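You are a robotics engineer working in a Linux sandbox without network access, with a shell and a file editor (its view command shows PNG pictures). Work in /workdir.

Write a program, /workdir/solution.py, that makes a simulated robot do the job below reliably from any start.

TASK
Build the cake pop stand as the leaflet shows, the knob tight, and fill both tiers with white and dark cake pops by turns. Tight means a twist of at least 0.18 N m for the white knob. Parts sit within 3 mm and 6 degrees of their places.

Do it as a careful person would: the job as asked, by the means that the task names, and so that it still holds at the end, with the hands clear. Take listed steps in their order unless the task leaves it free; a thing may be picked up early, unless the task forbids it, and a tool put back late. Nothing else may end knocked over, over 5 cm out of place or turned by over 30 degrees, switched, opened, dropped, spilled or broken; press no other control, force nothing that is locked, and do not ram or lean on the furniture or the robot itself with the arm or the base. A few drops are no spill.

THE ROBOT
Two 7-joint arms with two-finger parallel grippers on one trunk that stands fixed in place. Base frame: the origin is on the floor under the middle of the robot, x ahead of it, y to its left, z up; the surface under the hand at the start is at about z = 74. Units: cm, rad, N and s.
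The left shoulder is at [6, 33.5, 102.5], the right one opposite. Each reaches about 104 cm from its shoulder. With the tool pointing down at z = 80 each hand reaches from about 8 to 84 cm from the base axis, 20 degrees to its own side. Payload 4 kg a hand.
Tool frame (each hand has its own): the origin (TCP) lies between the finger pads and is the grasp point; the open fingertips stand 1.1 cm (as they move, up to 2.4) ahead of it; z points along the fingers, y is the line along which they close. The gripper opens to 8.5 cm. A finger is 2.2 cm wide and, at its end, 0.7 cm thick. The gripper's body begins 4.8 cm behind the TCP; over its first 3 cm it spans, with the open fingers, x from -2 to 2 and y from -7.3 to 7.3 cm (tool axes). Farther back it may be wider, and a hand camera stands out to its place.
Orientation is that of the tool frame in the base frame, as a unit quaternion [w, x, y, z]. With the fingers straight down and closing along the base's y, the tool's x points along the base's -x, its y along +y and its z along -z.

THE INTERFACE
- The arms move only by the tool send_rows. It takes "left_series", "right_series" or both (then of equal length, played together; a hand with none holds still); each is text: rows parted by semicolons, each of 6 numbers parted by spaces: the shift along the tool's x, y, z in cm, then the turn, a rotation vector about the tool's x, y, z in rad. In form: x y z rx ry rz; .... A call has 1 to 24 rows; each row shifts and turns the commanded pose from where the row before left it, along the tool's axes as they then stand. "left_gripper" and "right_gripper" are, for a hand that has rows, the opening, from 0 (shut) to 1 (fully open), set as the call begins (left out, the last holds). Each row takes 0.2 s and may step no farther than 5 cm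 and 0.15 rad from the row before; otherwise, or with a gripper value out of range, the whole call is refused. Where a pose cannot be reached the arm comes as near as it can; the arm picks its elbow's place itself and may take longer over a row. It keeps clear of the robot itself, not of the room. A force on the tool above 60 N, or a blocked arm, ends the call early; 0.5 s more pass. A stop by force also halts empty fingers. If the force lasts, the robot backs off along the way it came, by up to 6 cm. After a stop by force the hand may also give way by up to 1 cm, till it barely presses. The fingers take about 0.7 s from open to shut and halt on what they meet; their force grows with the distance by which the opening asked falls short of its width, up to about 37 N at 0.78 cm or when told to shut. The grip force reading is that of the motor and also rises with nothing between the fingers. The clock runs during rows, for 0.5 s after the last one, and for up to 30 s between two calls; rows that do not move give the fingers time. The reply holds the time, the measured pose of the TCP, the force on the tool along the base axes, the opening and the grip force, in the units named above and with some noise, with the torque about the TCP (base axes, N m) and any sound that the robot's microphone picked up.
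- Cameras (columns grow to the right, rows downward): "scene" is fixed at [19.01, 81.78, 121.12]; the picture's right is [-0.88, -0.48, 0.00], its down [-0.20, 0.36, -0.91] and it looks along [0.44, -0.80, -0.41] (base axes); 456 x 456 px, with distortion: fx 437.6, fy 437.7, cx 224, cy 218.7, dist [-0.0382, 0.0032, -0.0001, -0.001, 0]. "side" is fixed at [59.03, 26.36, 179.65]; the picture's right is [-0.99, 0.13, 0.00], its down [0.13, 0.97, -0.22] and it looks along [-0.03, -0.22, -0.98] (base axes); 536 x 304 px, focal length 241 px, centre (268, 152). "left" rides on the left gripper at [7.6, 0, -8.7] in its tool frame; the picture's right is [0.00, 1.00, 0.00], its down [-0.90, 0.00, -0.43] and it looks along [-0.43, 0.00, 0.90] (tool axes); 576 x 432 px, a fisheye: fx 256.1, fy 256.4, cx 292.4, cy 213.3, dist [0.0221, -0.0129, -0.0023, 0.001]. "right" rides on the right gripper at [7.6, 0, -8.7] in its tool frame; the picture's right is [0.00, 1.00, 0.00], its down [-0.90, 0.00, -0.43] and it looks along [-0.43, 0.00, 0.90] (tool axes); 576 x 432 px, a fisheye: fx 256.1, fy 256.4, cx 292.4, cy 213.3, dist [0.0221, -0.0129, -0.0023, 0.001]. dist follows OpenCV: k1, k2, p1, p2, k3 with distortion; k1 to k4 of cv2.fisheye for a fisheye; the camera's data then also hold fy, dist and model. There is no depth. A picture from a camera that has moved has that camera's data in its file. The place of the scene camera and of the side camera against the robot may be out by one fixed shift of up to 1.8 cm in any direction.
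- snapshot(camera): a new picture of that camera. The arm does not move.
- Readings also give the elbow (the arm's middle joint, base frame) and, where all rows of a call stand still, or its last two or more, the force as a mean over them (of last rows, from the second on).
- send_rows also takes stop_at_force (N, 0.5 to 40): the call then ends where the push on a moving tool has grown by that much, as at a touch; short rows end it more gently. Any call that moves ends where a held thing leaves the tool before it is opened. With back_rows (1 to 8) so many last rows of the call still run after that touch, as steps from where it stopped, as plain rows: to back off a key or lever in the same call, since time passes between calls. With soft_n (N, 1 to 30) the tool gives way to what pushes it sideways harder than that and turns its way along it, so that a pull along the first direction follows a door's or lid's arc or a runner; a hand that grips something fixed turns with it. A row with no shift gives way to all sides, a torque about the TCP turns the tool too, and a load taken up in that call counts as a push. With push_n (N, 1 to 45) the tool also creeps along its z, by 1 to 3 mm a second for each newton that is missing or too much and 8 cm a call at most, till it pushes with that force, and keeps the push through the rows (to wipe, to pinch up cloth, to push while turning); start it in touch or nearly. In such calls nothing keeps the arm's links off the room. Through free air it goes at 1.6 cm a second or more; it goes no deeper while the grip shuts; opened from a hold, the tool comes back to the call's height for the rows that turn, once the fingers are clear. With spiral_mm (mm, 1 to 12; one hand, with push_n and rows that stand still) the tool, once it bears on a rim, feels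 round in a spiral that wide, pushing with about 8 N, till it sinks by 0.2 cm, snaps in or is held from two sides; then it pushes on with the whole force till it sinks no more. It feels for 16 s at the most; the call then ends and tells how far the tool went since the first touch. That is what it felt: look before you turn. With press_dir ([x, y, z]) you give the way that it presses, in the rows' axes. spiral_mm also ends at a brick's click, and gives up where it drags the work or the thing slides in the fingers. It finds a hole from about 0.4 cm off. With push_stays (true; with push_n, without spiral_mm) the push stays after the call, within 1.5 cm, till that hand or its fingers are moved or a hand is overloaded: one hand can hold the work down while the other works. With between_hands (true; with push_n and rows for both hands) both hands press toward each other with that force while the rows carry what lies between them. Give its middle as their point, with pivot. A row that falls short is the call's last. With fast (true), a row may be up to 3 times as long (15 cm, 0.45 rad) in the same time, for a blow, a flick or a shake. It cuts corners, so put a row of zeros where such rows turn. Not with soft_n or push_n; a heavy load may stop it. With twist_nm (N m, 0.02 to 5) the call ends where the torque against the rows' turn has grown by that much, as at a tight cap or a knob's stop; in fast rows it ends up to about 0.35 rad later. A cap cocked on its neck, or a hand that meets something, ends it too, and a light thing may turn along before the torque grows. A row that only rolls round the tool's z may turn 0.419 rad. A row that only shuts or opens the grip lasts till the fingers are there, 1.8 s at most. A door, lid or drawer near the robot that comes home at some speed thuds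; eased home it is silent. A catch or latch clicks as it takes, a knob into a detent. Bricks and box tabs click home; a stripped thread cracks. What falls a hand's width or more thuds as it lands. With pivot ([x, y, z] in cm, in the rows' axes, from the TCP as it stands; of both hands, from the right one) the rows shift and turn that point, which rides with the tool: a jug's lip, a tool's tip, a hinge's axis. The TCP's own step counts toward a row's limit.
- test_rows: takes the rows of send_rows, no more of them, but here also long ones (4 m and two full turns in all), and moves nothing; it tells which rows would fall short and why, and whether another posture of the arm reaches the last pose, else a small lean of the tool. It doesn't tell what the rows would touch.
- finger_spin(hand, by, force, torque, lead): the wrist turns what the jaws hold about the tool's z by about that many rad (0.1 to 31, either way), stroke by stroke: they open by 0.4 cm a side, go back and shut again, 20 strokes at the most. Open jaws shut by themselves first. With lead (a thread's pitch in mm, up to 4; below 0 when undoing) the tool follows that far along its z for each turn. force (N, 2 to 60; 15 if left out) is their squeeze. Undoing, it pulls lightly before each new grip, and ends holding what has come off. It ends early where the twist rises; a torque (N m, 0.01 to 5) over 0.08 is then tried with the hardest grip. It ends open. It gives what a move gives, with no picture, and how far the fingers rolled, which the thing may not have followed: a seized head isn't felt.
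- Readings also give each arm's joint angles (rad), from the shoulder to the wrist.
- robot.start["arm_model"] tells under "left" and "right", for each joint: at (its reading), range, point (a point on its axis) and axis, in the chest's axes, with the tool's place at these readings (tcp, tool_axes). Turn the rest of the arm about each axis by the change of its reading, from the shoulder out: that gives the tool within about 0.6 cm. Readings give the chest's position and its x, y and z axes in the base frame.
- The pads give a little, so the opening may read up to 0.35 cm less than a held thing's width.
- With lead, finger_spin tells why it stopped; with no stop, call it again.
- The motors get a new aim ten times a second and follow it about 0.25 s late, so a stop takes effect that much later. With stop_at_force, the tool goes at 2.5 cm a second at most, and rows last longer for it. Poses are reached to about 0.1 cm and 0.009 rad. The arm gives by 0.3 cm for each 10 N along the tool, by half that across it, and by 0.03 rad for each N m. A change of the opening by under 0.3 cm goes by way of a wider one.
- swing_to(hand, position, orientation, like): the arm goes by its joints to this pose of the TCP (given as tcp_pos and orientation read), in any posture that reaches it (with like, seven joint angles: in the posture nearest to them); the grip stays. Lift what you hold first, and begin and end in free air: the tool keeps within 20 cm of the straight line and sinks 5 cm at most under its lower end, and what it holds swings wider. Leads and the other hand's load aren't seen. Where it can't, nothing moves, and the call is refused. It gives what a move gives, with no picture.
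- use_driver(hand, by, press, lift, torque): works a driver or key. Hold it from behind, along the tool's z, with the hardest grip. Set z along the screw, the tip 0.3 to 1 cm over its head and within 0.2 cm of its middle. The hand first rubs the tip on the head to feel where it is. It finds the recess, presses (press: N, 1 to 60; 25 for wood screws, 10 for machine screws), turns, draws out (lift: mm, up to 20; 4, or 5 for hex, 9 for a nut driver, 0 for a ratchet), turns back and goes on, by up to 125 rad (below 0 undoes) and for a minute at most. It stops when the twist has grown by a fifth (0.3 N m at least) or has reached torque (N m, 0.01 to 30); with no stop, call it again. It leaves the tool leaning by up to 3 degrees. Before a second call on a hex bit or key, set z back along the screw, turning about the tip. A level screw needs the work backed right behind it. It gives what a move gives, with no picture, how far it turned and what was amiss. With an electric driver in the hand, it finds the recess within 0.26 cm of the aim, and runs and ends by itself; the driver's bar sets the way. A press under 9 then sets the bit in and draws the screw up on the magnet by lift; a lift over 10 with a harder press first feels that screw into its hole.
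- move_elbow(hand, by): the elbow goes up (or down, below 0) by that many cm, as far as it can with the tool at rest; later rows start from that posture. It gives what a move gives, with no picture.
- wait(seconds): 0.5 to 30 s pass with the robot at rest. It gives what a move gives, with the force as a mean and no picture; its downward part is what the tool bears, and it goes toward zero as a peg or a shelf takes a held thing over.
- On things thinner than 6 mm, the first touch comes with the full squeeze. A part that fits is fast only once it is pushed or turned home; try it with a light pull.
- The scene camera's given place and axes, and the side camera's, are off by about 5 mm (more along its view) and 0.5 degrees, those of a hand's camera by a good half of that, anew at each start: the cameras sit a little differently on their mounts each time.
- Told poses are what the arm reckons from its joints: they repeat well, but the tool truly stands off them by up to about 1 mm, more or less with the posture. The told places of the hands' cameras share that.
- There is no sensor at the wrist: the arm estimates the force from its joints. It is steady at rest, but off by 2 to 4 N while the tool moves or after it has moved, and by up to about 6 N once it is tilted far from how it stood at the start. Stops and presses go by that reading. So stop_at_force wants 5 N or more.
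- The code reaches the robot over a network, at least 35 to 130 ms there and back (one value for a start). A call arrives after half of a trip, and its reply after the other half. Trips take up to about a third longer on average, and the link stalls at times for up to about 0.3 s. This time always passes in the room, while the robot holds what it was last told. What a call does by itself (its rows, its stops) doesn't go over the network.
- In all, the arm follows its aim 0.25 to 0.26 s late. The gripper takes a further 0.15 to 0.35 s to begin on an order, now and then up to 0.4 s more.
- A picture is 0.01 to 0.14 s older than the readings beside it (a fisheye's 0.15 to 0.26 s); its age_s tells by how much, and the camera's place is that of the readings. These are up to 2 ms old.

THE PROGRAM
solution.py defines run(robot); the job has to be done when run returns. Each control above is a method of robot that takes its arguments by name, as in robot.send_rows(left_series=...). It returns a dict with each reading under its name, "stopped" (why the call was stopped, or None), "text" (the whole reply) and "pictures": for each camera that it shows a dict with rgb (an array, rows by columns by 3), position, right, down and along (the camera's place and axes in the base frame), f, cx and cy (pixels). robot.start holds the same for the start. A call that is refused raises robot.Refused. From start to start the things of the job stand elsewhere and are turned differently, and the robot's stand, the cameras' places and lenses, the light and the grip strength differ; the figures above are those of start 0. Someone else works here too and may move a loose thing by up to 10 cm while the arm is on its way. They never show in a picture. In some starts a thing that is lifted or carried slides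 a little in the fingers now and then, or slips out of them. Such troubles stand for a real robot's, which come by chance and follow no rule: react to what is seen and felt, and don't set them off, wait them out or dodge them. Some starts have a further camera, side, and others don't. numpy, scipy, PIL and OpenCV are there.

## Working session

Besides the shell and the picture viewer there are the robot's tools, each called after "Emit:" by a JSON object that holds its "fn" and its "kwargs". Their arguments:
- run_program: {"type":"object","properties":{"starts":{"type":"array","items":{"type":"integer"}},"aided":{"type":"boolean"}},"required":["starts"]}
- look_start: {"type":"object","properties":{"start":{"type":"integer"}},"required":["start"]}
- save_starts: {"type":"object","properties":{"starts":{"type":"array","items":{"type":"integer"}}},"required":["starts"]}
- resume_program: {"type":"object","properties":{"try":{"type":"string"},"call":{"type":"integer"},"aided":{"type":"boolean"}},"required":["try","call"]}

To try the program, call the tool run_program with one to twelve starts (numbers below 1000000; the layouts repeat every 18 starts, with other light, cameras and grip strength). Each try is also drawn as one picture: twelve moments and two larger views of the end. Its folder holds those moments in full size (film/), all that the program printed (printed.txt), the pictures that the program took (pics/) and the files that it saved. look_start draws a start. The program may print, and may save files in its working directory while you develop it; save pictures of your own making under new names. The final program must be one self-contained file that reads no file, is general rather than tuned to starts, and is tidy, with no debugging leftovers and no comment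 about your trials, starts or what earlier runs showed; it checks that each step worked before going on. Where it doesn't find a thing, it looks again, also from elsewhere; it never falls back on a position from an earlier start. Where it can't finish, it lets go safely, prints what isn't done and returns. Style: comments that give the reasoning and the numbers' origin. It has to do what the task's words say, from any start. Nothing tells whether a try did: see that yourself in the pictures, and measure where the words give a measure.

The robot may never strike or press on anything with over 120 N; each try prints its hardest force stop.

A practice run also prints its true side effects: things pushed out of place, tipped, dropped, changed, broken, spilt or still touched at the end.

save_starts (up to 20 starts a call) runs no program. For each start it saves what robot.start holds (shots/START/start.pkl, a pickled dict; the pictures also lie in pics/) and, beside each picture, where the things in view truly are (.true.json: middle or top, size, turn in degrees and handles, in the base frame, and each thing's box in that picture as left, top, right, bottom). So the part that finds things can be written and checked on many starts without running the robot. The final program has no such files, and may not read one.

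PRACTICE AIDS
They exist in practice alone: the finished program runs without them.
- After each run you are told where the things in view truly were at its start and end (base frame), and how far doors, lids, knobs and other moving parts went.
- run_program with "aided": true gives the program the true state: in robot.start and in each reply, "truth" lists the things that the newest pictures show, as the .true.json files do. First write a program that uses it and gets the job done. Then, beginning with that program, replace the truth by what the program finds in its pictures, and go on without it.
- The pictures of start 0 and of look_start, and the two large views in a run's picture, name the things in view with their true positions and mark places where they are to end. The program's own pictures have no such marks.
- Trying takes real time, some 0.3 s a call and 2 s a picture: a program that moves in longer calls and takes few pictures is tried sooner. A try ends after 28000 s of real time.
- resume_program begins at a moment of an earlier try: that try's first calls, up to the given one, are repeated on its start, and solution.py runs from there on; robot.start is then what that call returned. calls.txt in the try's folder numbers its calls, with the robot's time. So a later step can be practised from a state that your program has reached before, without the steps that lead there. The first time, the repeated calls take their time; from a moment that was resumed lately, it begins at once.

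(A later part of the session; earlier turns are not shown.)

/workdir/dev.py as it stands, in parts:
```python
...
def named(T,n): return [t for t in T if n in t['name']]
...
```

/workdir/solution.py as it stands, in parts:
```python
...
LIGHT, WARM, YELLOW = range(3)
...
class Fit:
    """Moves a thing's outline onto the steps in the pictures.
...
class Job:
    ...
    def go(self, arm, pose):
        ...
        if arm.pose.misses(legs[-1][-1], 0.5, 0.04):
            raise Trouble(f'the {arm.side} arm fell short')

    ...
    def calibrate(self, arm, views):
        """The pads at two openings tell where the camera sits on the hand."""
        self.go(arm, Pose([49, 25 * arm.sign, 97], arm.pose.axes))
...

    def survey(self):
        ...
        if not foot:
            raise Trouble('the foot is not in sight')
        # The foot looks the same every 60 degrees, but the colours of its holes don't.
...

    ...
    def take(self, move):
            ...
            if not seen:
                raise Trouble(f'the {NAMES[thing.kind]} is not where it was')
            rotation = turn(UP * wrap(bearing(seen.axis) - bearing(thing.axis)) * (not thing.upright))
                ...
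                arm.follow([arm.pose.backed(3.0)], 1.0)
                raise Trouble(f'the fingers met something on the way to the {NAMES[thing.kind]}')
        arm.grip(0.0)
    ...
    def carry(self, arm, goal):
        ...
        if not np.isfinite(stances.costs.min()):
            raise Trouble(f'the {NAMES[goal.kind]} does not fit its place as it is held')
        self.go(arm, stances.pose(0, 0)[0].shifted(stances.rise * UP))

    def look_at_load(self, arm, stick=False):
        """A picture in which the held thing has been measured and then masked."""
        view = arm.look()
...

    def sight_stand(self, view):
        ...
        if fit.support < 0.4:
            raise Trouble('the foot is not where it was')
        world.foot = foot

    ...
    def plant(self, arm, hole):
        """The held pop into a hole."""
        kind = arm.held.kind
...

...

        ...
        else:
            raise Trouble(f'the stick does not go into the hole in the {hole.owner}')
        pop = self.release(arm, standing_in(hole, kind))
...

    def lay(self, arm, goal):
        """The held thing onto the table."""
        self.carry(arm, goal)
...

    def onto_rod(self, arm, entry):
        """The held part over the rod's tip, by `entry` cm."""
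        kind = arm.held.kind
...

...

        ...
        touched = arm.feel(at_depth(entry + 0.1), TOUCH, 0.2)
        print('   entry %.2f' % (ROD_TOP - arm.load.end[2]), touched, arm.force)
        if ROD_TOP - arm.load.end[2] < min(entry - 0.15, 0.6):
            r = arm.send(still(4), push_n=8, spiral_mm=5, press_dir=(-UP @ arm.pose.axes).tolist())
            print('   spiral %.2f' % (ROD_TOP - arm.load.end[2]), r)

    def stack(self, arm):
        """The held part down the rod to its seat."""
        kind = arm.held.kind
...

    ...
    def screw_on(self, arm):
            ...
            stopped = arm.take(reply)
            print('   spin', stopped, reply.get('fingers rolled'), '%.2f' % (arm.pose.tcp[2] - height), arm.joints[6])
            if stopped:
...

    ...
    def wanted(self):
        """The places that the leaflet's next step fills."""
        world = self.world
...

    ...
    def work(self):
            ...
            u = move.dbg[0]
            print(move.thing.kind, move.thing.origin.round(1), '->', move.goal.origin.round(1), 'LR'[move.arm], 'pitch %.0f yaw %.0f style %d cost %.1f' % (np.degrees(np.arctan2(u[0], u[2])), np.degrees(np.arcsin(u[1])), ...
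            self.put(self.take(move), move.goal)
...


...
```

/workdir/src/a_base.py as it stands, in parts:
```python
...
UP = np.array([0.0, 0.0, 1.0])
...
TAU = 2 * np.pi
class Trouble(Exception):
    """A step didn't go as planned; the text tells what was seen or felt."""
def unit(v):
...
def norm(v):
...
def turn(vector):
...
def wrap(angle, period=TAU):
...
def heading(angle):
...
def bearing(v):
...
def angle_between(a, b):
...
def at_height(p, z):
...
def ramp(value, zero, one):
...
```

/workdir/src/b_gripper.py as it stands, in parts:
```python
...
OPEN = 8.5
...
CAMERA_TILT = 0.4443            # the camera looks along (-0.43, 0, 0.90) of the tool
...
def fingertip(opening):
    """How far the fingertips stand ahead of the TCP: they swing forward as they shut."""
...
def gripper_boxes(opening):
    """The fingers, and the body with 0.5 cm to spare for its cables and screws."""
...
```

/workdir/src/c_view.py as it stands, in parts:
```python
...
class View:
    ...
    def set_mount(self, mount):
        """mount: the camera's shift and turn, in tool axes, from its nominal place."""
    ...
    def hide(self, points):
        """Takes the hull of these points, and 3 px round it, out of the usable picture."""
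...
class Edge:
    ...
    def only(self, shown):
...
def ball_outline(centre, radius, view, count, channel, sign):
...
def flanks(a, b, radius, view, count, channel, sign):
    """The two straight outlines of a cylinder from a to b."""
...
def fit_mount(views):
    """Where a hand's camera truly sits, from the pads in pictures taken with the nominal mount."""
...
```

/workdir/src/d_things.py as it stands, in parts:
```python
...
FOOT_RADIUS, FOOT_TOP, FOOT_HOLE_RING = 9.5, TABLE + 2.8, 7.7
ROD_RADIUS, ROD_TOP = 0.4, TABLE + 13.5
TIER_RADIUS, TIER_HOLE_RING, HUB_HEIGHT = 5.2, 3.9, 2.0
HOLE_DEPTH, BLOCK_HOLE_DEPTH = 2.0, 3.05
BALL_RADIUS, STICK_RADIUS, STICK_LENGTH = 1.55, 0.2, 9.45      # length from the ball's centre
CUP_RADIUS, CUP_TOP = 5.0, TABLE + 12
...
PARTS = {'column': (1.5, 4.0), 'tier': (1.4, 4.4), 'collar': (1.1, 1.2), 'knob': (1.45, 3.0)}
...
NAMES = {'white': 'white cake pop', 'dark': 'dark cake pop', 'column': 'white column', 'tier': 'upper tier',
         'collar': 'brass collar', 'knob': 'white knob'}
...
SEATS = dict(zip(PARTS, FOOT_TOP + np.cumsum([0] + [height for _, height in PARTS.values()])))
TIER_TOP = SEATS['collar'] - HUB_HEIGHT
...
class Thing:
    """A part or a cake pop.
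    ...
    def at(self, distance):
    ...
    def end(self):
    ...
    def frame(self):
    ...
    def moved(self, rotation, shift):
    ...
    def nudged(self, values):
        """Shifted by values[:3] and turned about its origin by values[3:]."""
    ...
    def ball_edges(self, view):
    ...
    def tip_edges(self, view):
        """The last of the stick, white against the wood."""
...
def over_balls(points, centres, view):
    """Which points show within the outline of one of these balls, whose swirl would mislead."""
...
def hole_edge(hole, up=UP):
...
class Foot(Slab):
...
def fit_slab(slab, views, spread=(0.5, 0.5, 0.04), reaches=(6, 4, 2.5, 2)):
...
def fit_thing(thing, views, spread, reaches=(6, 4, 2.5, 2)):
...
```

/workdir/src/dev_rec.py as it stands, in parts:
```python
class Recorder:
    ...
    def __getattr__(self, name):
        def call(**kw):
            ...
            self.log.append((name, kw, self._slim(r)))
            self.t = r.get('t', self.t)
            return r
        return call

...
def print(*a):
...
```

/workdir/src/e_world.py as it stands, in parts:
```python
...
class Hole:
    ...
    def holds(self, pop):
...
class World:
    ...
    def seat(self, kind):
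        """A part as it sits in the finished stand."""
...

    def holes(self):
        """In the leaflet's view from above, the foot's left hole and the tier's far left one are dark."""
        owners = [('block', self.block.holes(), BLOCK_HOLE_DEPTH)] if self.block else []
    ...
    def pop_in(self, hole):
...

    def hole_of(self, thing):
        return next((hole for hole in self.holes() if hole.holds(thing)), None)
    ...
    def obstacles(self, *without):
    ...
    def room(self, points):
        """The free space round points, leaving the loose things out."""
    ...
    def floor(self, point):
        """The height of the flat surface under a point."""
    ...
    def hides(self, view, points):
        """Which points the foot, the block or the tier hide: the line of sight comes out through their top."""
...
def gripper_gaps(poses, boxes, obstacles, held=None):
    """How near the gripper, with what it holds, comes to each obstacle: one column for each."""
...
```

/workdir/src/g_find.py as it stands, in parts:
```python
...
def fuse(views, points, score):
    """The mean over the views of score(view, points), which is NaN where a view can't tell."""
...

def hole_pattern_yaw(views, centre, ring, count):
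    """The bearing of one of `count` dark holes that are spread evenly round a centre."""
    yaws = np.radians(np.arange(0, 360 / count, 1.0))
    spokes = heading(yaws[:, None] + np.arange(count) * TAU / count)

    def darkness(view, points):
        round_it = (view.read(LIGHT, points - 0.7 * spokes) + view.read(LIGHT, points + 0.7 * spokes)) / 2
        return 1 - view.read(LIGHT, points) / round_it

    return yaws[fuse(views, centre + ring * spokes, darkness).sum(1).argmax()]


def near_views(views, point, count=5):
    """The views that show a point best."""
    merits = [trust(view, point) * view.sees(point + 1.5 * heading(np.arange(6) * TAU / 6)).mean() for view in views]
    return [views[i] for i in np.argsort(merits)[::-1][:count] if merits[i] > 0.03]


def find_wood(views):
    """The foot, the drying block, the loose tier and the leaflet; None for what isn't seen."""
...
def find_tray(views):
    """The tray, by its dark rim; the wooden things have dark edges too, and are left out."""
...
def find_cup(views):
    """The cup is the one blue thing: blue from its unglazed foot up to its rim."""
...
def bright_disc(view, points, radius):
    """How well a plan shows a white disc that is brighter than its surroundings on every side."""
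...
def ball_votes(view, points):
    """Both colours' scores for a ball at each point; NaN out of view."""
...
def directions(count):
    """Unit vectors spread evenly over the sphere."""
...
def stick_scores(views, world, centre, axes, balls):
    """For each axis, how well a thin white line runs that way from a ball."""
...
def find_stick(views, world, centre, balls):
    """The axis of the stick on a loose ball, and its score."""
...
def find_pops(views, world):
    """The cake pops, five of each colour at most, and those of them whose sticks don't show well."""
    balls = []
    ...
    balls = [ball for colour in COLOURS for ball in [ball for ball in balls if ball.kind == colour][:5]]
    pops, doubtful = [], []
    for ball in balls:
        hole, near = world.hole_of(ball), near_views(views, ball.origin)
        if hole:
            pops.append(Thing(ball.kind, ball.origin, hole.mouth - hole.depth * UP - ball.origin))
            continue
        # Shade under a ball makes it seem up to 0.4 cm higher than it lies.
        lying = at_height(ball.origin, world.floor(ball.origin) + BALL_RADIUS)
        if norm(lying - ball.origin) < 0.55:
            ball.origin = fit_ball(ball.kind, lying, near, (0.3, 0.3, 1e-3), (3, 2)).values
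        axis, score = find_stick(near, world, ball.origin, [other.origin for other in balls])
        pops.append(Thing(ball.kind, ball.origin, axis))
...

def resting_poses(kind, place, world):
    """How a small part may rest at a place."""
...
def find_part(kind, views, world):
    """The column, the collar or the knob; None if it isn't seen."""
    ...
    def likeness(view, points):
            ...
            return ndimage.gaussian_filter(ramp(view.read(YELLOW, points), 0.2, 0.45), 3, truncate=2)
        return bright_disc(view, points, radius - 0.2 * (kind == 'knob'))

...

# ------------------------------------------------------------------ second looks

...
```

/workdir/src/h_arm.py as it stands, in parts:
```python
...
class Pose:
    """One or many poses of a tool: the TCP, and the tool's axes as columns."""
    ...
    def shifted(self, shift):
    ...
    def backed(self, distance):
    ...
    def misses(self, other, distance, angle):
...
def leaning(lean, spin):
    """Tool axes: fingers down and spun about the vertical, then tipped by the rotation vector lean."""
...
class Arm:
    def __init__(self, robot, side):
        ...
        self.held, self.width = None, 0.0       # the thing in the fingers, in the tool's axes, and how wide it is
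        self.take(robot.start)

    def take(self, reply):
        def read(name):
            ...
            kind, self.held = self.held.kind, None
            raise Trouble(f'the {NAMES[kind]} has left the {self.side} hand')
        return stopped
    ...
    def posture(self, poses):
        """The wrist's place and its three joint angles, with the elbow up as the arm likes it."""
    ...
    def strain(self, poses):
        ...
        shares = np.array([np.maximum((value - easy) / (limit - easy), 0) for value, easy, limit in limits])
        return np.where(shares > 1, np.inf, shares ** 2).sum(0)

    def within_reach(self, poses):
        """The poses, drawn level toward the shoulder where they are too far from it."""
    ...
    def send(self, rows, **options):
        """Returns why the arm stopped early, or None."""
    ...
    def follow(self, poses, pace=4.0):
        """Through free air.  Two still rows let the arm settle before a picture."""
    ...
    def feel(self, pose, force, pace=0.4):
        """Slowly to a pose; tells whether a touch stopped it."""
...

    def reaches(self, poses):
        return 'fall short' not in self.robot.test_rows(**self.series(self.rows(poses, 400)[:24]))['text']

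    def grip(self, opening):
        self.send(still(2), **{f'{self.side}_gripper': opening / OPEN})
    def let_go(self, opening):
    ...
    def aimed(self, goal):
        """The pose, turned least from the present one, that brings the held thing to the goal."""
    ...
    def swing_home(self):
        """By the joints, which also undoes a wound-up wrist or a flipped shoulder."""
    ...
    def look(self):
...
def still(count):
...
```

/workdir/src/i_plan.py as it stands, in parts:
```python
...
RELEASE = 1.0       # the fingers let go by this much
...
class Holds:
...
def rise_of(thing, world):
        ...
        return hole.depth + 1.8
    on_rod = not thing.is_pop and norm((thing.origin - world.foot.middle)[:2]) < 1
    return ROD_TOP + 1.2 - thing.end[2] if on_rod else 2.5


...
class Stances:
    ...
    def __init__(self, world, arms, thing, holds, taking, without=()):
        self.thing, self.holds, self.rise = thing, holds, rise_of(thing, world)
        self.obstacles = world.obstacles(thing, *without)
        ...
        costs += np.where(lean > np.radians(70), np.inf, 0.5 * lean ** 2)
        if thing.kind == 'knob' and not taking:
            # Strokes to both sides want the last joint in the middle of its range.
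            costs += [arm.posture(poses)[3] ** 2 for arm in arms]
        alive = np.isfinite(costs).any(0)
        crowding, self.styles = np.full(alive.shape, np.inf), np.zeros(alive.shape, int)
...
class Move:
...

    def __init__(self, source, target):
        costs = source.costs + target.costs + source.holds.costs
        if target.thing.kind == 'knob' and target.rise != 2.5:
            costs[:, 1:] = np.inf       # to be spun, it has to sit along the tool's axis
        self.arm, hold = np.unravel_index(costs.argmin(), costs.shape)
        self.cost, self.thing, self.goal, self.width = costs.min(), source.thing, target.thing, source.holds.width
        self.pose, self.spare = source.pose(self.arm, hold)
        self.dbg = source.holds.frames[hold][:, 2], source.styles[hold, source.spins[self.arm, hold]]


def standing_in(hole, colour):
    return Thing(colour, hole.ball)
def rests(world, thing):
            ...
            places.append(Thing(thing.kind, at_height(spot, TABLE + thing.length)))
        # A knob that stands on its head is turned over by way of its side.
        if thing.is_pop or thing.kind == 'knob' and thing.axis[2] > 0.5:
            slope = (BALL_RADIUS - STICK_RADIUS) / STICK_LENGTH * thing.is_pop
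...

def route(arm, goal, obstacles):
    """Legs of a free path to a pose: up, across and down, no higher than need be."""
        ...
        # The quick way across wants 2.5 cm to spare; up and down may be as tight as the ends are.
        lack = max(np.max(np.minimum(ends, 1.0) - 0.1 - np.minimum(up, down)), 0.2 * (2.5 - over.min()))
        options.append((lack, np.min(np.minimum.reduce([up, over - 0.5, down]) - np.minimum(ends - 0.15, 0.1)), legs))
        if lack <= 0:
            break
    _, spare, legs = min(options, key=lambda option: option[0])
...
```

View /workdir/v/f.png

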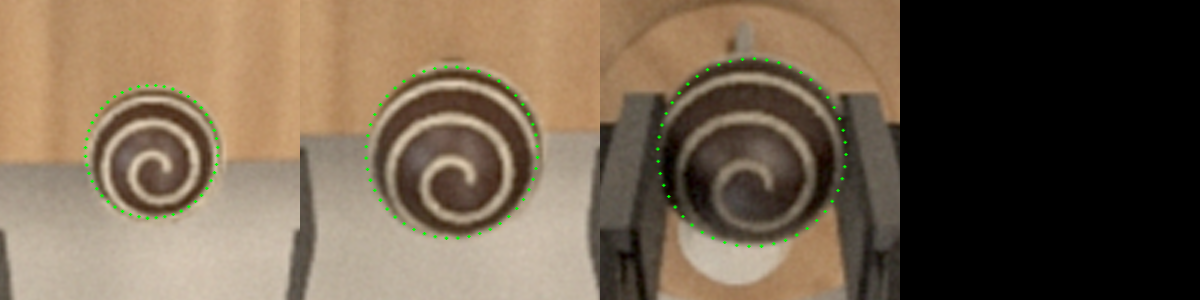

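```bash
cd /workdir && cat > ed.py <<'E'
def sub(p,old,new):
    p='src/'+p; s=open(p).read(); assert s.count(old)==1,(p,s.count(old),old); open(p,'w').write(s.replace(old,new))
def between(p,a,b,new):
    p='src/'+p; s=open(p).read(); i=s.index(a); j=s.index(b,i) if b else len(s); open(p,'w').write(s[:i]+new+s[j:])
E
python3 - <<'E'
from ed import *
p='g_find.py'
between(p,"def hole_pattern_yaw","def near_views",'''def hole_pattern_yaw(views, centre, ring, count):
    """The bearing of one of `count` holes that are spread evenly round a centre: each is dark, or has a pop in it."""
    yaws = np.radians(np.arange(0, 360 / count, 1.0))
    spokes = heading(yaws[:, None] + np.arange(count) * TAU / count)

    def darkness(view, points):
        round_it = (view.read(LIGHT, points - 0.7 * spokes) + view.read(LIGHT, points + 0.7 * spokes)) / 2
        return 1 - view.read(LIGHT, points) / round_it

    def ball(view, points):
        return ball_votes(view, points.reshape(-1, 3)).max(0).reshape(points.shape[:-1])

    mouths = centre + ring * spokes
    balls = fuse(views, mouths + (STICK_LENGTH - HOLE_DEPTH) * UP, ball)
    return yaws[np.maximum(fuse(views, mouths, darkness), balls).sum(1).argmax()]


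''')
sub(p,'''        if hole:
            pops.append(Thing(ball.kind, ball.origin, hole.mouth - hole.depth * UP - ball.origin))
            continue
''','''        if hole:
            # A ball's height shows less well than the hole's depth tells it.
            centre = at_height(ball.origin, hole.ball[2]) if ball.origin[2] < hole.ball[2] + 0.5 else ball.origin
            pops.append(Thing(ball.kind, centre, hole.mouth - hole.depth * UP - centre))
            continue
''')
sub(p,'''"""The cake pops, five of each colour at most, and those of them whose sticks don't show well."""''','''"""The cake pops, five of each colour at most."""''')
sub(p,"    pops, doubtful = [], []\n","    pops = []\n")
between(p,"        axis, score = find_stick(near","def resting_poses",'''        axis, _ = find_stick(near, world, ball.origin, [other.origin for other in balls])
        pops.append(Thing(ball.kind, ball.origin, axis))
    return pops


''')
sub(p,"bright_disc(view, points, radius - 0.2 * (kind == 'knob'))","bright_disc(view, points, radius - 0.25 * (kind == 'knob'))")
between(p,"# ------------------------------------------------------------------ second looks",None,'''def find_on_rod(kind, views, world):
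    """A part that sits on the rod, or None."""
    guess = world.seat(kind)
    near = near_views(views, guess.origin)
    if kind == 'tier':
        guess.spoke = heading(hole_pattern_yaw(near, guess.at(HUB_HEIGHT), TIER_HOLE_RING, 4))
    thing, fit = fit_thing(guess, near, [0.1, 0.1, 0.4, 1e-3, 1e-3, 0.02], (9, 6, 4, 2.5, 2))
    print('   on rod', kind, fit.values.round(2), fit.seen, '%.2f' % fit.support)
    return thing if fit.support > 0.5 else None


# ------------------------------------------------------------------ second looks

def hide_thing(view, thing):
    if thing.is_pop:
        view.hide(ball_outline(thing.origin, BALL_RADIUS, view, 16, None, 0).points)
        view.hide(np.vstack([edge.points for edge in flanks(thing.origin, thing.end, STICK_RADIUS, view, 2, None, 0)]))
    else:
        view.hide(thing.beads()[:, :3])


def resight(thing, view, world):
    """A resting thing anew from one close picture, or None if it is no longer there.

    What it rests on gives its height, which one picture could not.
    """
    def outline(values, view):
        edges = placed(values).ball_edges(view) if thing.is_pop else placed(values).outline(view)
        return [edge.only(~world.hides(view, edge.points)) for edge in edges]

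    def placed(values):
        return thing.nudged(np.array([*values[:2], 0, 0, 0, values[2]]))

    fit = Fit([view], outline, np.zeros(3), [0.4, 0.4, 0.06], (9, 6, 4, 2.5, 2))
    print('   resight', thing.kind, fit.values.round(2), fit.seen, '%.2f' % fit.support)
    if fit.seen < 12 or fit.support < 0.4 or norm(fit.values[:2]) > 0.9:
        return None
    seen, hole = placed(fit.values), world.hole_of(thing)
    if hole:
        return Thing(seen.kind, seen.origin, hole.mouth - hole.depth * UP - seen.origin)
    if seen.is_pop:
        balls = [other.origin for other in world.things if other.is_pop]
        axis, score = find_stick([view], world, seen.origin, balls)
        print('   lying stick %.2f was %.2f' % (score, stick_scores([view], world, seen.origin, seen.axis[None], balls)[0]), 'turned %.1f' % np.degrees(angle_between(axis, seen.axis)), (axis - seen.axis).round(2))
        if score > max(stick_scores([view], world, seen.origin, seen.axis[None], balls)[0] + 0.15, 0.4):
            return Thing(seen.kind, seen.origin, axis)
    return seen


def sight_held(arm, view):
    """The held thing as the hand's camera shows it, or None."""
    load = arm.load
    x, y, z = arm.pose.axes.T
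    lever = load.origin - arm.pose.tcp - (fingertip(arm.width) - 1) * z

    def placed(values):
        # Between the pads a thing can slide and pivot, but it stays in the middle.
        shift = values[0] * x + values[1] * z + turn(values[2] * y) @ lever - lever
        return load.nudged(np.concatenate([shift, values[2] * y + values[3] * load.axis]))

    def outline(values, view):
        return placed(values).ball_edges(view) if load.is_pop else placed(values).outline(view)

    def merit(fit):
        return fit.support * ramp(fit.seen, 6, 14) - 0.1 * norm(fit.values[:2]) - 0.3 * abs(fit.values[2])

    fit = Fit([view], outline, np.zeros(4), [0.15, 0.1, 0.01, 0.02])
    print('   held', load.kind, fit.values.round(2), fit.error.round(2), fit.seen, '%.2f %.2f' % (fit.support, fit.swell))
    if fit.support < 0.8:
        # A ball looks the same however it has pivoted.
        pivots = [0] if load.is_pop and arm.width > 1 else [0, -0.2, 0.2]
        slid = [Fit([view], outline, [*start, 0], [0.3, 0.3, 0.1 if len(pivots) > 1 else 0.01, 0.02], (9, 6, 4, 2.5, 2))
                for start in itertools.product((-0.6, 0, 0.6), (0, 0.6), pivots)]
        slid = max(slid, key=merit)
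        print('   slid?', slid.values.round(2), slid.error.round(2), slid.seen, '%.2f %.2f' % (slid.support, slid.swell))
        fit = slid if merit(slid) > merit(fit) + 0.1 else fit
    if merit(fit) > 0.35:
        return placed(fit.values)


def sight_stick(pop, view):
    """A held pop with its stick as the picture shows it, or None.  The tip has to show against wood."""
    axes = directions(60000)
    axes = axes[angle_between(axes, pop.axis) < 0.6]
    tips = pop.origin + STICK_LENGTH * axes
    sights = unit(tips - view.position)
    aside = unit(np.cross(axes, sights))
    onward = np.cross(sights, aside)

    def evidence(points):
        light, warm = ([view.read(channel, points + 0.45 * side * aside) for side in (0, 1, -1)]
                       for channel in (LIGHT, WARM))
        whiter = (np.minimum(*warm[1:]) - warm[0]) / 0.3
        # Against the table it is lighter or darker, as the light falls.
        apart = np.maximum(light[0] - np.maximum(*light[1:]), np.minimum(*light[1:]) - light[0]) / 0.12
        value = np.clip(np.maximum(whiter, apart * (abs(warm[0]) < 0.25)), 0, 1)
        return np.where(over_balls(points, pop.origin, view), np.nan, value)

    shaft = evidence(pop.origin + np.linspace(3, STICK_LENGTH - 0.3, 10)[:, None, None] * axes)
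    last, past = evidence(tips), evidence(tips + 0.45 * onward)
    scores = np.nansum(shaft, 0) / (np.isfinite(shaft).sum(0) + 1) + np.nan_to_num(last - past)
    best = np.argmax(scores - 0.7 * angle_between(axes, pop.axis))
    guess = Thing(pop.kind, pop.origin, axes[best])

    def placed(values):
        return guess.nudged(np.concatenate([np.zeros(3), guess.frame[:, :2] @ values]))

    fit = Fit([view], lambda values, view: placed(values).tip_edges(view), np.zeros(2), [0.04, 0.04], (4, 2.5, 2))
    print('   stick', '%.2f' % scores[best], fit.values.round(3), fit.error.round(3), fit.seen, '%.2f %.2f' % (fit.support, fit.swell), 'turned %.1f' % np.degrees(angle_between(placed(fit.values).axis, pop.axis)))
    if scores[best] > 0.9 and fit.support > 0.35:
        return placed(fit.values)


def sight_slab(slab, view, world):
    """The foot or the block anew from one picture, or None if it is no longer there."""
    for thing in world.things + [world.seat(kind) for kind in world.built]:
        hide_thing(view, thing)
    seen, fit = fit_slab(slab, [view], (0.4, 0.4, 0.02), (9, 6, 4, 2.5, 2))
    print('   slab', (seen.values - slab.values).round(2), fit.seen, '%.2f' % fit.support)
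    return seen if fit.support > 0.4 else None


def sight_hole(hole, view):
    """A hole's mouth by its own dark spot, or None."""
    fit = Fit([view], lambda shift, view: [hole_edge(hole.mouth + [*shift, 0])], np.zeros(2), [0.25, 0.25], (4, 2.5, 2))
    print('   hole', fit.values.round(2), fit.seen, '%.2f %.2f' % (fit.support, fit.swell))
    return hole.mouth + [*fit.values, 0] if fit.seen >= 6 and fit.support > 0.6 else None
''')
p='e_world.py'
sub(p,"    def holes(self):\n",'''    def on_rod(self, thing):
        return not thing.is_pop and thing.upright and norm((thing.origin - self.foot.middle)[:2]) < 1

    def holes(self):
''')
p='i_plan.py'
sub(p,'''    on_rod = not thing.is_pop and norm((thing.origin - world.foot.middle)[:2]) < 1
    return ROD_TOP + 1.2 - thing.end[2] if on_rod else 2.5
''','''    return ROD_TOP + 1.4 - thing.end[2] if world.on_rod(thing) else 2.5
''')
sub(p,'''        if thing.kind == 'knob' and not taking:
            # Strokes to both sides want the last joint in the middle of its range.
            costs += [arm.posture(poses)[3] ** 2 for arm in arms]
''','''        if thing.kind == 'knob' and world.on_rod(thing):
            # To be spun it has to sit along the tool's axis, with the last joint in the middle of its range.
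            costs += [np.where(lean > 0.25, np.inf, arm.posture(poses)[3] ** 2) for arm in arms]
''')
between(p,"    def __init__(self, source, target):","def standing_in",'''    def __init__(self, source, target):
        costs = source.costs + target.costs + source.holds.costs
        arm, hold = np.unravel_index(costs.argmin(), costs.shape)
        self.arm, self.cost, self.thing, self.goal = source.arms[arm], costs.min(), source.thing, target.thing
        self.width, (self.pose, self.spare) = source.holds.width, source.pose(arm, hold)
        self.dbg = source.holds.frames[hold][:, 2], source.styles[hold, source.spins[arm, hold]]


''')
sub(p,"        self.thing, self.holds, self.rise = thing, holds, rise_of(thing, world)","        self.arms, self.thing, self.holds, self.rise = arms, thing, holds, rise_of(thing, world)")
sub(p,"        if thing.is_pop or thing.kind == 'knob' and thing.axis[2] > 0.5:","        if thing.is_pop or thing.kind != 'tier' and not thing.upright:")
sub(p,"        # A knob that stands on its head is turned over by way of its side.","        # A part that lies the wrong way round, or stands on its head, is turned by way of its side.")
sub(p,"def route(arm, goal, obstacles):",'''class Clutter:
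    """The layer over the table in which someone may have moved things."""

    def gap(self, points):
        return points[..., 2] - (CUP_TOP - 1.5)

    def beads(self):
        return beads([])


def route(arm, goal, obstacles):''')
sub(p,'''        lack = max(np.max(np.minimum(ends, 1.0) - 0.1 - np.minimum(up, down)), 0.2 * (2.5 - over.min()))
''','''        lack = max(np.max(np.minimum(ends, 1.0) - 0.1 - np.minimum(up, down)), 0.2 * (2.5 - over.min()))
        if not arm.held and norm((goal.tcp - start.tcp)[:2]) > 8:
            lack = max(lack, 0.1 * (2.5 - gripper_gaps(legs[1], boxes, [Clutter()]).min()))
''')
p='h_arm.py'
sub(p,'''        self.take(robot.start)
''','''        self.aim, self.shunned = None, []       # the last pose it went for, and those where something failed
        self.take(robot.start)
''')
sub(p,'''        return np.where(shares > 1, np.inf, shares ** 2).sum(0)
''','''        # Poses within some 3 cm and 25 degrees of a failed one count as hard.
        likeness = [np.exp(np.einsum('...ij,ij', poses.axes, pose.axes) / 0.2 - 15 - (norm(poses.tcp - pose.tcp) / 3) ** 2)
                    for pose in self.shunned]
        return np.where(shares > 1, np.inf, shares ** 2).sum(0) + 2 * sum(likeness)
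''')
between(p,"    def reaches(self","    def grip(self","")
E
cat > src/j_job.py <<'E'


# ------------------------------------------------------------------ the job

# Where each hand looks from, as x, y to its own side, z and forward lean.  With a lean of
# CAMERA_TILT the camera looks straight down.  All are above the finished stand.
LOOKOUTS = [(42, 38, 100, 0), (42, 12, 100, 0), (71, 12, 97, CAMERA_TILT), (71, 38, 97, CAMERA_TILT),
            (49, 38, 97, CAMERA_TILT), (49, 12, 97, CAMERA_TILT)]
TOUCH = 9.0             # N; the force reading is off by up to 4 N while the tool moves
THREAD_PITCH = 1.25     # mm, that of an M8 rod
KNOB_ENTRY = 0.38       # the knob goes this far onto the rod before the threads meet
FULL_WIND = (ROD_TOP - KNOB_ENTRY - SEATS['knob']) / (THREAD_PITCH / 10) * TAU      # from there to its seat, in rad
TIGHT = 0.3             # N m: the 0.18 asked for, and the 0.1 by which the reading ripples
MOST_TROUBLES = 14


class Job:
    def __init__(self, robot):
        self.robot, self.world = robot, World()
        self.arms = [Arm(robot, side) for side in ('left', 'right')]
        self.calibrated = False
        self.surveyed = False       # nothing has been touched since the last survey
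        self.mishaps = 0            # troubles with the thing that is now in hand
        self.wound = 0.0            # how far the knob has been screwed on

    def other(self, arm):
        return self.arms[arm is self.arms[0]]

    def holder(self):
        return next((arm for arm in self.arms if arm.held), None)

    # -------------------------------------------------------------- getting about

    def go(self, arm, pose):
        arm.aim = pose
        legs = route(arm, pose, self.world.obstacles() + [OtherHand(self.other(arm))])
        # Every third pose makes a row, and a repeated one keeps the arm from cutting the corner.
        arm.follow([leg[i] for leg in legs for i in [*range(3, len(leg), 3), -1, -1]][:-1])
        if arm.pose.misses(legs[-1][-1], 0.5, 0.04):
            raise Trouble(f'the {arm.side} arm fell short')

    def go_home(self, arm):
        if not arm.pose.misses(arm.home, 1.0, 0.1):
            return
        try:
            self.go(arm, arm.home)
        except Trouble:
            # A swing sinks by up to 5 cm, so it begins that far above the finished stand.
            arm.feel(arm.within_reach(Pose(at_height(arm.pose.tcp, arm.home.tcp[2]), arm.pose.axes)), 20, 2.0)
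            arm.swing_home()

    # -------------------------------------------------------------- looking

    def lookout(self, arm, x, y, z, lean):
        # A held thing hangs below the hand.
        overhang = max(arm.held.beads()[:, 2].max() - 2, 0) if arm.held else 0
        self.go(arm, arm.within_reach(Pose([x, y, z + overhang], leaning([0, -lean, 0], np.pi))))
        view = arm.look()
        if arm.held:
            hide_thing(view, arm.load)
        return view

    def calibrate(self, arm, views):
        """The pads at two openings tell where the camera sits on the hand."""
        self.go(arm, Pose([49, 25 * arm.sign, 97], arm.pose.axes))
        arm.grip(3.0)
        arm.mount = fit_mount([views[0], views[-1], arm.look()]).values
        for view in views:
            view.set_mount(arm.mount)

    def look_round(self):
        views = []
        for arm in sorted(self.arms, key=lambda arm: not arm.pose.misses(arm.home, 1.0, 0.1)):
            self.go_home(self.other(arm))
            if not arm.held:
                # The fingers open only where they can't brush anything.
                self.go(arm, Pose(np.array(LOOKOUTS[0][:3]) * [1, arm.sign, 1], arm.home.axes))
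                arm.grip(OPEN)
            own = [self.lookout(arm, x, y * arm.sign, z, lean) for x, y, z, lean in LOOKOUTS]
            if not self.calibrated:
                self.calibrate(arm, own)
            views += own
        self.calibrated = True
        return views

    def survey(self):
        """Finds everything anew."""
        views, world = self.look_round(), self.world
        foot, block, tier, leaflet = find_wood(views)
        if not foot:
            raise Trouble('the foot is not in sight')
        # The foot looks the same every 60 degrees, but the colours of its holes don't.
        yaw = world.foot.yaw + wrap(foot.yaw - world.foot.yaw, TAU / 6) if world.foot else foot.yaw
        world.foot, world.block, world.leaflet = Foot(*foot.middle[:2], yaw), block, leaflet or world.leaflet
        world.tray, world.cup, world.things = find_tray(views), find_cup(views) or world.cup, []
        in_hand = [arm.held.kind for arm in self.arms if arm.held]
        loose = [kind for kind in PARTS if kind not in world.built + in_hand]
        for kind in sorted(loose, key=lambda kind: kind != 'tier'):
            part = tier if kind == 'tier' else find_part(kind, views, world)
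            if kind == world.next_part():
                # A part that slipped out of the fingers may have gone down the rod by itself.
                part = find_on_rod(kind, views, world) or part
            if part and world.on_rod(part) and kind != 'knob':
                world.built.append(kind)
            elif part:
                world.things.append(part)
        if 'tier' in world.built:
            face = world.foot.centre(TIER_TOP)
            hole = hole_pattern_yaw(near_views(views, face), face, TIER_HOLE_RING, 4)
            world.tier_turn += wrap(hole - world.foot.yaw - world.tier_turn, TAU / 4)
        world.things += find_pops(views, world)
        print('   survey', world.foot.values.round(2), '%.0f' % np.degrees(world.tier_turn), world.built, ' '.join(t.kind[:3] + ('' if not world.hole_of(t) else ':' + world.hole_of(t).owner[0]) for t in world.things))
        self.surveyed = True

    def look_at_load(self, arm):
        """A picture in which the held thing has been measured and then masked."""
        view = arm.look()
        load = sight_held(arm, view)
        if not load:
            kind = arm.held.kind
            if arm.opening < 1:     # a stick is too thin for the opening to tell whether it is there
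                arm.held = None
            raise Trouble(f'the {NAMES[kind]} does not show in the fingers')
        arm.load = load.is_pop and arm.width > 1 and sight_stick(load, view) or load
        hide_thing(view, arm.load)
        return view

    def sight_foot(self, view):
        foot = sight_slab(self.world.foot, view, self.world)
        if not foot:
            raise Trouble('the foot is not where it was')
        self.world.foot = foot

    # -------------------------------------------------------------- taking

    def reach(self, move):
        """Puts the open fingers round a thing; returns it as last seen, or None if the move has to be planned anew."""
        arm, world, thing, pose = move.arm, self.world, move.thing, move.pose
        if arm.opening < move.width + move.spare:
            self.go(arm, pose.backed(HOVER))
            arm.grip(move.width + move.spare)
        else:
            arm.grip(move.width + move.spare)
            self.go(arm, pose.backed(HOVER))
        self.surveyed = False
        for distance in (1.5, 0.0):
            seen = resight(thing, arm.look(), world)
            if not seen or angle_between(seen.axis, thing.axis) > 0.2:
                arm.follow([pose.backed(HOVER)], 1.0)
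                if not seen:
                    raise Trouble(f'the {NAMES[thing.kind]} is not where it was')
                world.things[world.things.index(move.thing)] = seen
                return None
            rotation = turn(UP * wrap(bearing(seen.axis) - bearing(thing.axis)) * (not thing.upright))
            pose, thing = Pose(seen.origin + rotation @ (pose.tcp - thing.origin), rotation @ pose.axes), seen
            arm.follow([pose.backed(4.5 if distance else 1.5)], 1.0)
            if arm.feel(pose.backed(distance), TOUCH):
                arm.follow([pose.backed(HOVER)], 1.0)
                raise Trouble(f'the fingers met something on the way to the {NAMES[thing.kind]}')
        return thing

    def take(self, move):
        """Tells whether the thing is in hand."""
        arm, world = move.arm, self.world
        self.go_home(self.other(arm))
        thing = self.reach(move)
        if not thing:
            return False
        arm.grip(0.0)
        print('   opening', arm.opening)
        # The pads give by up to 0.35 cm.
        if not -0.45 < arm.opening - move.width < 0.3:
            closed = arm.opening
            arm.grip(move.width + move.spare)
            arm.follow([arm.pose.backed(4.0)], 1.0)
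            raise Trouble(f'the fingers closed to {closed:.1f} cm on the {NAMES[thing.kind]}')
        rise = rise_of(thing, world)
        world.things.remove(move.thing)
        # The fingers have centred it.
        gripped = thing.at((arm.pose.tcp - thing.origin) @ thing.axis * (move.width < 1))
        sideways = arm.pose.axes[:, 1]
        arm.load, arm.width = thing.moved(np.eye(3), sideways * ((arm.pose.tcp - gripped) @ sideways)), move.width
        self.mishaps = 0
        arm.follow([arm.pose.shifted(rise * UP)], 0.8)
        return True

    # -------------------------------------------------------------- putting

    def bring(self, arm, goal):
        """To just above the goal; returns a picture from there in which the held thing has been measured."""
        for _ in range(3):
            stances = Stances(self.world, [arm], goal, Holds.of(arm), False)
            if not np.isfinite(stances.costs.min()):
                raise Trouble(f'the {NAMES[goal.kind]} does not fit its place as it is held')
            self.go(arm, stances.pose(0, 0)[0].shifted(stances.rise * UP))
            before, view = arm.load, self.look_at_load(arm)
            if angle_between(before.axis, arm.load.axis) < 0.12 and norm(before.origin - arm.load.origin) < 0.5:
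                return view
        raise Trouble(f'the {NAMES[goal.kind]} keeps shifting in the fingers')

    def sink(self, arm, floor, slack):
        """Straight down till the held thing's lower end touches; returns how far above `floor` that was.

        It goes `slack` past the floor.  Friction on the way can pass for a touch, so a stop
        short of the floor is tried again, harder.
        """
        for force in (TOUCH, 2 * TOUCH):
            start = arm.load.end[2]
            touched = arm.feel(arm.pose.shifted((floor - slack - start) * UP), force, 0.3 if start < floor + 4 else 0.5)
            print('   sink %.2f' % (arm.load.end[2] - floor), touched, arm.force)
            if not floor + 0.4 < arm.load.end[2] < start - 0.9:
                break
        return arm.load.end[2] - floor

    def release(self, arm, thing):
        """Lets go, backs off and looks whether the thing has stayed."""
        arm.let_go(arm.width + RELEASE)
        arm.follow([arm.pose.backed(4.0)], 1.0)
        seen = resight(thing, arm.look(), self.world)
        if not seen:
            raise Trouble(f'the {NAMES[thing.kind]} did not stay where it was put')
        return seen

    def lay(self, arm, goal):
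        """The held thing onto the table."""
        self.bring(arm, goal)
        arm.feel(arm.aimed(as_let_go(goal)), TOUCH)
        self.world.things.append(self.release(arm, goal))

    def plant(self, arm, hole):
        """The held pop into a hole."""
        world, kind = self.world, arm.held.kind
        view = self.bring(arm, standing_in(hole, kind))
        if hole.colour:
            self.sight_foot(view)
        else:
            world.block = sight_slab(world.block, view, world) or world.block
        hole = next(other for other in world.holes() if (other.owner, other.index) == (hole.owner, hole.index))

        def tip_at(point):
            return arm.aimed(Thing(kind, point + STICK_LENGTH * UP))

        # The stick would hide the hole, so both are measured while the tip shows beside it.
        # Seen in one picture and so close together, they share the camera's errors.
        sight = unit(arm.load.end - view.position)
        sides = sorted(0.85 * unit(np.cross([sight, -sight], UP)), key=lambda side: side @ (hole.mouth - world.foot.middle))
        poses = [tip_at(hole.mouth + side + 0.7 * sight / sight[2]) for side in sides] + [tip_at(hole.mouth + 1.2 * UP)]
        boxes = gripper_boxes(arm.opening)
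        arm.follow([next((pose for pose in poses if gripper_gaps(pose[None], boxes, world.obstacles()).min() > 0.3), poses[-1])], 0.6)
        mouth = sight_hole(hole, self.look_at_load(arm))
        mouth = hole.mouth if mouth is None else mouth
        for _ in range(4):
            arm.follow([tip_at(mouth + 0.5 * UP)], 0.5)
            short = self.sink(arm, mouth[2] - hole.depth, 0.8)
            if abs(short) < 0.55:
                world.things.append(self.release(arm, standing_in(hole, kind)))
                return
            # A tip that stands beside the hole is as high as its mouth, and then one picture tells where it is.
            view = arm.look()
            pop = short > hole.depth - 0.7 and sight_stick(arm.load, view)
            arm.follow([arm.pose.shifted((mouth[2] + 0.7 - min(arm.load.end[2], mouth[2])) * UP)], 0.6) if not pop else None
            if not pop:
                break
            sight = pop.end - view.position
            arm.load = pop.moved(np.eye(3), sight * (mouth[2] - pop.end[2]) / sight[2])
            print('   missed by', (arm.load.end - mouth).round(2))
            arm.follow([arm.pose.shifted(0.9 * UP)], 0.5)
        raise Trouble(f'the stick does not go into the hole in the {hole.owner}')

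    def onto_rod(self, arm, entry):
        """The held part over the rod's tip, by `entry` cm."""
        kind = arm.held.kind

        def at_depth(depth):
            return arm.aimed(self.world.seat(kind).moved(np.eye(3), (ROD_TOP - depth - SEATS[kind]) * UP))

        self.sight_foot(self.bring(arm, self.world.seat(kind)))
        arm.follow([at_depth(-0.8)], 0.5)
        self.sight_foot(self.look_at_load(arm))
        arm.follow([at_depth(-0.4)], 0.5)
        touched = arm.feel(at_depth(entry + 0.1), TOUCH, 0.2)
        print('   entry %.2f' % (ROD_TOP - arm.load.end[2]), touched, arm.force)
        if ROD_TOP - arm.load.end[2] < min(entry - 0.15, 0.6):
            r = arm.send(still(4), push_n=8, spiral_mm=4, press_dir=arm.held.axis.tolist())
            print('   spiral %.2f' % (ROD_TOP - arm.load.end[2]), r, arm.force)

    def lift_off_rod(self, arm):
        arm.feel(arm.pose.shifted((ROD_TOP + 1.4 - arm.load.end[2]) * UP), 20, 0.5)

    def stack(self, arm):
        """The held part down the rod to its seat."""
        kind = arm.held.kind
        self.onto_rod(arm, 1.0)
        if ROD_TOP - arm.load.end[2] < 0.4 or self.sink(arm, SEATS[kind], 0.05) > 0.4:
            self.lift_off_rod(arm)
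            raise Trouble(f'the {NAMES[kind]} does not go down the rod')
        self.release(arm, self.world.seat(kind))
        self.world.built.append(kind)

    # -------------------------------------------------------------- the knob

    def hold_foot(self, arm):
        pose = pressing_pose(self.world, arm)
        arm.grip(0.0)
        self.go(arm, pose.backed(HOVER))
        arm.follow([pose.backed(1.0).shifted(0.3 * UP), pose.shifted(0.7 * UP)], 1.0)
        if not arm.feel(pose.shifted(-0.7 * UP), 6, 0.2):
            arm.follow([pose.backed(HOVER)], 1.0)
            raise Trouble('the foot is not where it was')
        arm.send(still(6), push_n=25, push_stays=True, press_dir=(-UP @ arm.pose.axes).tolist())
        print('   press', (arm.pose.tcp - pose.tcp).round(2), arm.force)

    def start_thread(self, arm):
        """The held knob onto the rod, and far enough round that it no longer lifts off."""
        self.onto_rod(arm, KNOB_ENTRY)
        rows = [[0, 0, 0, *0.14 * arm.held.axis]] * 17
        arm.send(rows, pivot=arm.held.origin.tolist(), push_n=6, press_dir=arm.held.axis.tolist())
        print('   turned %.2f' % (ROD_TOP - arm.load.end[2]), arm.force)
        knob = Thing('knob', self.world.foot.centre(ROD_TOP - KNOB_ENTRY + PARTS['knob'][1]))
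        seated = arm.pose
        caught = arm.feel(arm.pose.shifted(0.7 * UP), TOUCH, 0.15)
        print('   pulled %.2f' % (ROD_TOP - arm.load.end[2]), caught, arm.force)
        arm.feel(seated, TOUCH, 0.15)
        self.wound = 0.14 * len(rows)
        self.world.things.append(self.release(arm, knob))

    def tighten(self, arm):
        """Spins the knob on the rod down, till a slow turn with the hardest grip confirms the twist."""
        world = self.world
        knob = next(filter(world.on_rod, world.things))
        stances = Stances(world, [arm], knob, HOLDS['knob'], True)
        move = Move(stances, stances)
        if not np.isfinite(move.cost) or not self.reach(move):
            raise Trouble(f'the {arm.side} hand cannot get at the knob')
        try:
            for _ in range(7):
                reply = self.robot.finger_spin(hand=arm.side, by=12, force=20, torque=TIGHT, lead=THREAD_PITCH)
                stopped = arm.take(reply)
                self.wound += abs(reply.get('fingers rolled', 0))
                print('   spin', stopped, '%.1f' % self.wound, arm.pose.tcp - knob.origin, arm.joints[6])
                if not stopped and self.wound < FULL_WIND + 6:
                    continue
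                arm.grip(0.0)
                if arm.opening < move.width - 0.8:
                    raise Trouble('the knob is no longer between the fingers')
                before = arm.moment[2]
                stopped = arm.send([[0, 0, 0, 0, 0, 0.05]] * 7, twist_nm=TIGHT)
                print('   twist', stopped, before, arm.moment[2])
                if 'torque' in (stopped or ''):
                    break
            else:
                raise Trouble('the knob does not get tight')
        finally:
            arm.grip(move.width + move.spare)
            arm.follow([arm.pose.backed(5.0)], 1.0)
        if self.wound < FULL_WIND - 10:
            raise Trouble('the knob binds before it is down')
        world.things.remove(knob)
        world.built.append('knob')

    def screw_on(self, arm):
        """The stand would turn along with the knob, so the other hand holds it down."""
        helper = self.other(arm)
        self.surveyed = False
        self.hold_foot(helper)
        try:
            if arm.held:
                self.start_thread(arm)
            self.tighten(arm)
        finally:
            # Its aim lies 0.8 cm deeper than it stands, for the push.
            lifted = helper.pose.shifted(2.2 * UP)
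            helper.follow([lifted, lifted, lifted.backed(HOVER)], 0.8)

    # -------------------------------------------------------------- what comes next

    def put(self, arm, goal):
        self.go_home(self.other(arm))
        self.surveyed = False
        hole = self.world.hole_of(goal)
        if hole:
            self.plant(arm, hole)
        elif not self.world.on_rod(goal):
            self.lay(arm, goal)
        elif goal.kind == 'knob':
            self.screw_on(arm)
        else:
            self.stack(arm)

    def wanted(self):
        """The places that the leaflet's next step fills."""
        world = self.world
        if world.next_part():
            return [world.seat(world.next_part())]
        holes = [hole for hole in world.holes() if hole.colour and not world.filled(hole)]
        # The far holes go first, so that no hand has to reach over a pop that it has set.
        return [standing_in(hole, hole.colour) for hole in sorted(holes, key=lambda hole: -hole.mouth[0])
                if hole.owner == holes[0].owner and not world.pop_in(hole)]

    def goal_for(self, arm, rest=False):
        """Where the thing that is still in hand after a trouble can go."""
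        wanted = [goal for goal in self.wanted() if goal.kind == arm.held.kind and arm.width > 1 and not rest]
        places = [place for place in rests(self.world, arm.load) if not (self.mishaps and self.world.hole_of(place))]
        for goals in (wanted, places):
            costs = [Stances(self.world, [arm], goal, Holds.of(arm), False).costs.min() for goal in goals]
            if np.isfinite(min(costs, default=np.inf)):
                return goals[np.argmin(costs)]
        raise Trouble(f'there is no place for the {NAMES[arm.held.kind]}')

    def set_aside(self, thing):
        return relay(self.world, self.arms, Stances(self.world, self.arms, thing, HOLDS[thing.kind], True), None)[0]

    def next_move(self):
        world, goals = self.world, self.wanted()
        spare = [thing for thing in world.things if not (world.hole_of(thing) and world.filled(world.hole_of(thing)))]
        # What lies on the stand, or stands in a wrong hole, would be in the way.
        stand = [world.foot] + [world.seat(kind) for kind in world.built]
        for thing in spare:
            points = thing.beads()[:, :3]
            if points[:, 2].max() > FOOT_TOP and min(solid.gap(points).min() for solid in stand) < 0.8:
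                move = self.set_aside(thing)
                if move:
                    return move
        for goal in goals:
            things = [thing for thing in spare if thing.kind == goal.kind]
            move = things and plan(world, self.arms, things, goal)
            if move:
                return move
        # What is needed can't be got at, so a neighbour of it has to make room.
        needed = [thing for thing in spare if thing.kind in [goal.kind for goal in goals]]
        neighbours = [other for other in spare for thing in needed
                      if other is not thing and other.gap(thing.beads()[:, :3]).min() < 5]
        return next(filter(None, map(self.set_aside, neighbours)), None)

    def step(self):
        """One move; tells whether there was any to make."""
        world, arm = self.world, self.holder()
        if arm:
            self.put(arm, self.goal_for(arm, self.mishaps > 2))
        elif any(map(world.on_rod, world.things)):
            costs = Stances(world, self.arms, next(filter(world.on_rod, world.things)), HOLDS['knob'], True).costs
            self.screw_on(self.arms[costs.min(1).argmin()])
        else:
            move = self.next_move()
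            if not move:
                return False
            u = move.dbg[0]
            print(move.thing.kind, move.thing.origin.round(1), '->', move.goal.origin.round(1), move.arm.side, 'pitch %.0f yaw %.0f style %d cost %.1f' % (np.degrees(np.arctan2(u[0], u[2])), np.degrees(np.arcsin(u[1])), move.dbg[1], move.cost))
            if self.take(move):
                self.put(move.arm, move.goal)
        return True

    def work(self):
        """Move by move.  After a trouble, and before it believes that nothing is left to do, it looks round."""
        for arm in self.arms:
            arm.swing_home()
        troubles, doubt = 0, True
        for _ in range(70):
            try:
                if doubt:
                    self.survey()
                doubt = not self.step()
                if doubt and self.surveyed:
                    break
            except (Trouble, self.robot.Refused) as trouble:
                print(f'Trouble: {trouble}.')
                troubles, doubt, self.mishaps = troubles + 1, True, self.mishaps + 1
                for arm in self.arms:
                    if arm.aim and arm.aim is not arm.home:
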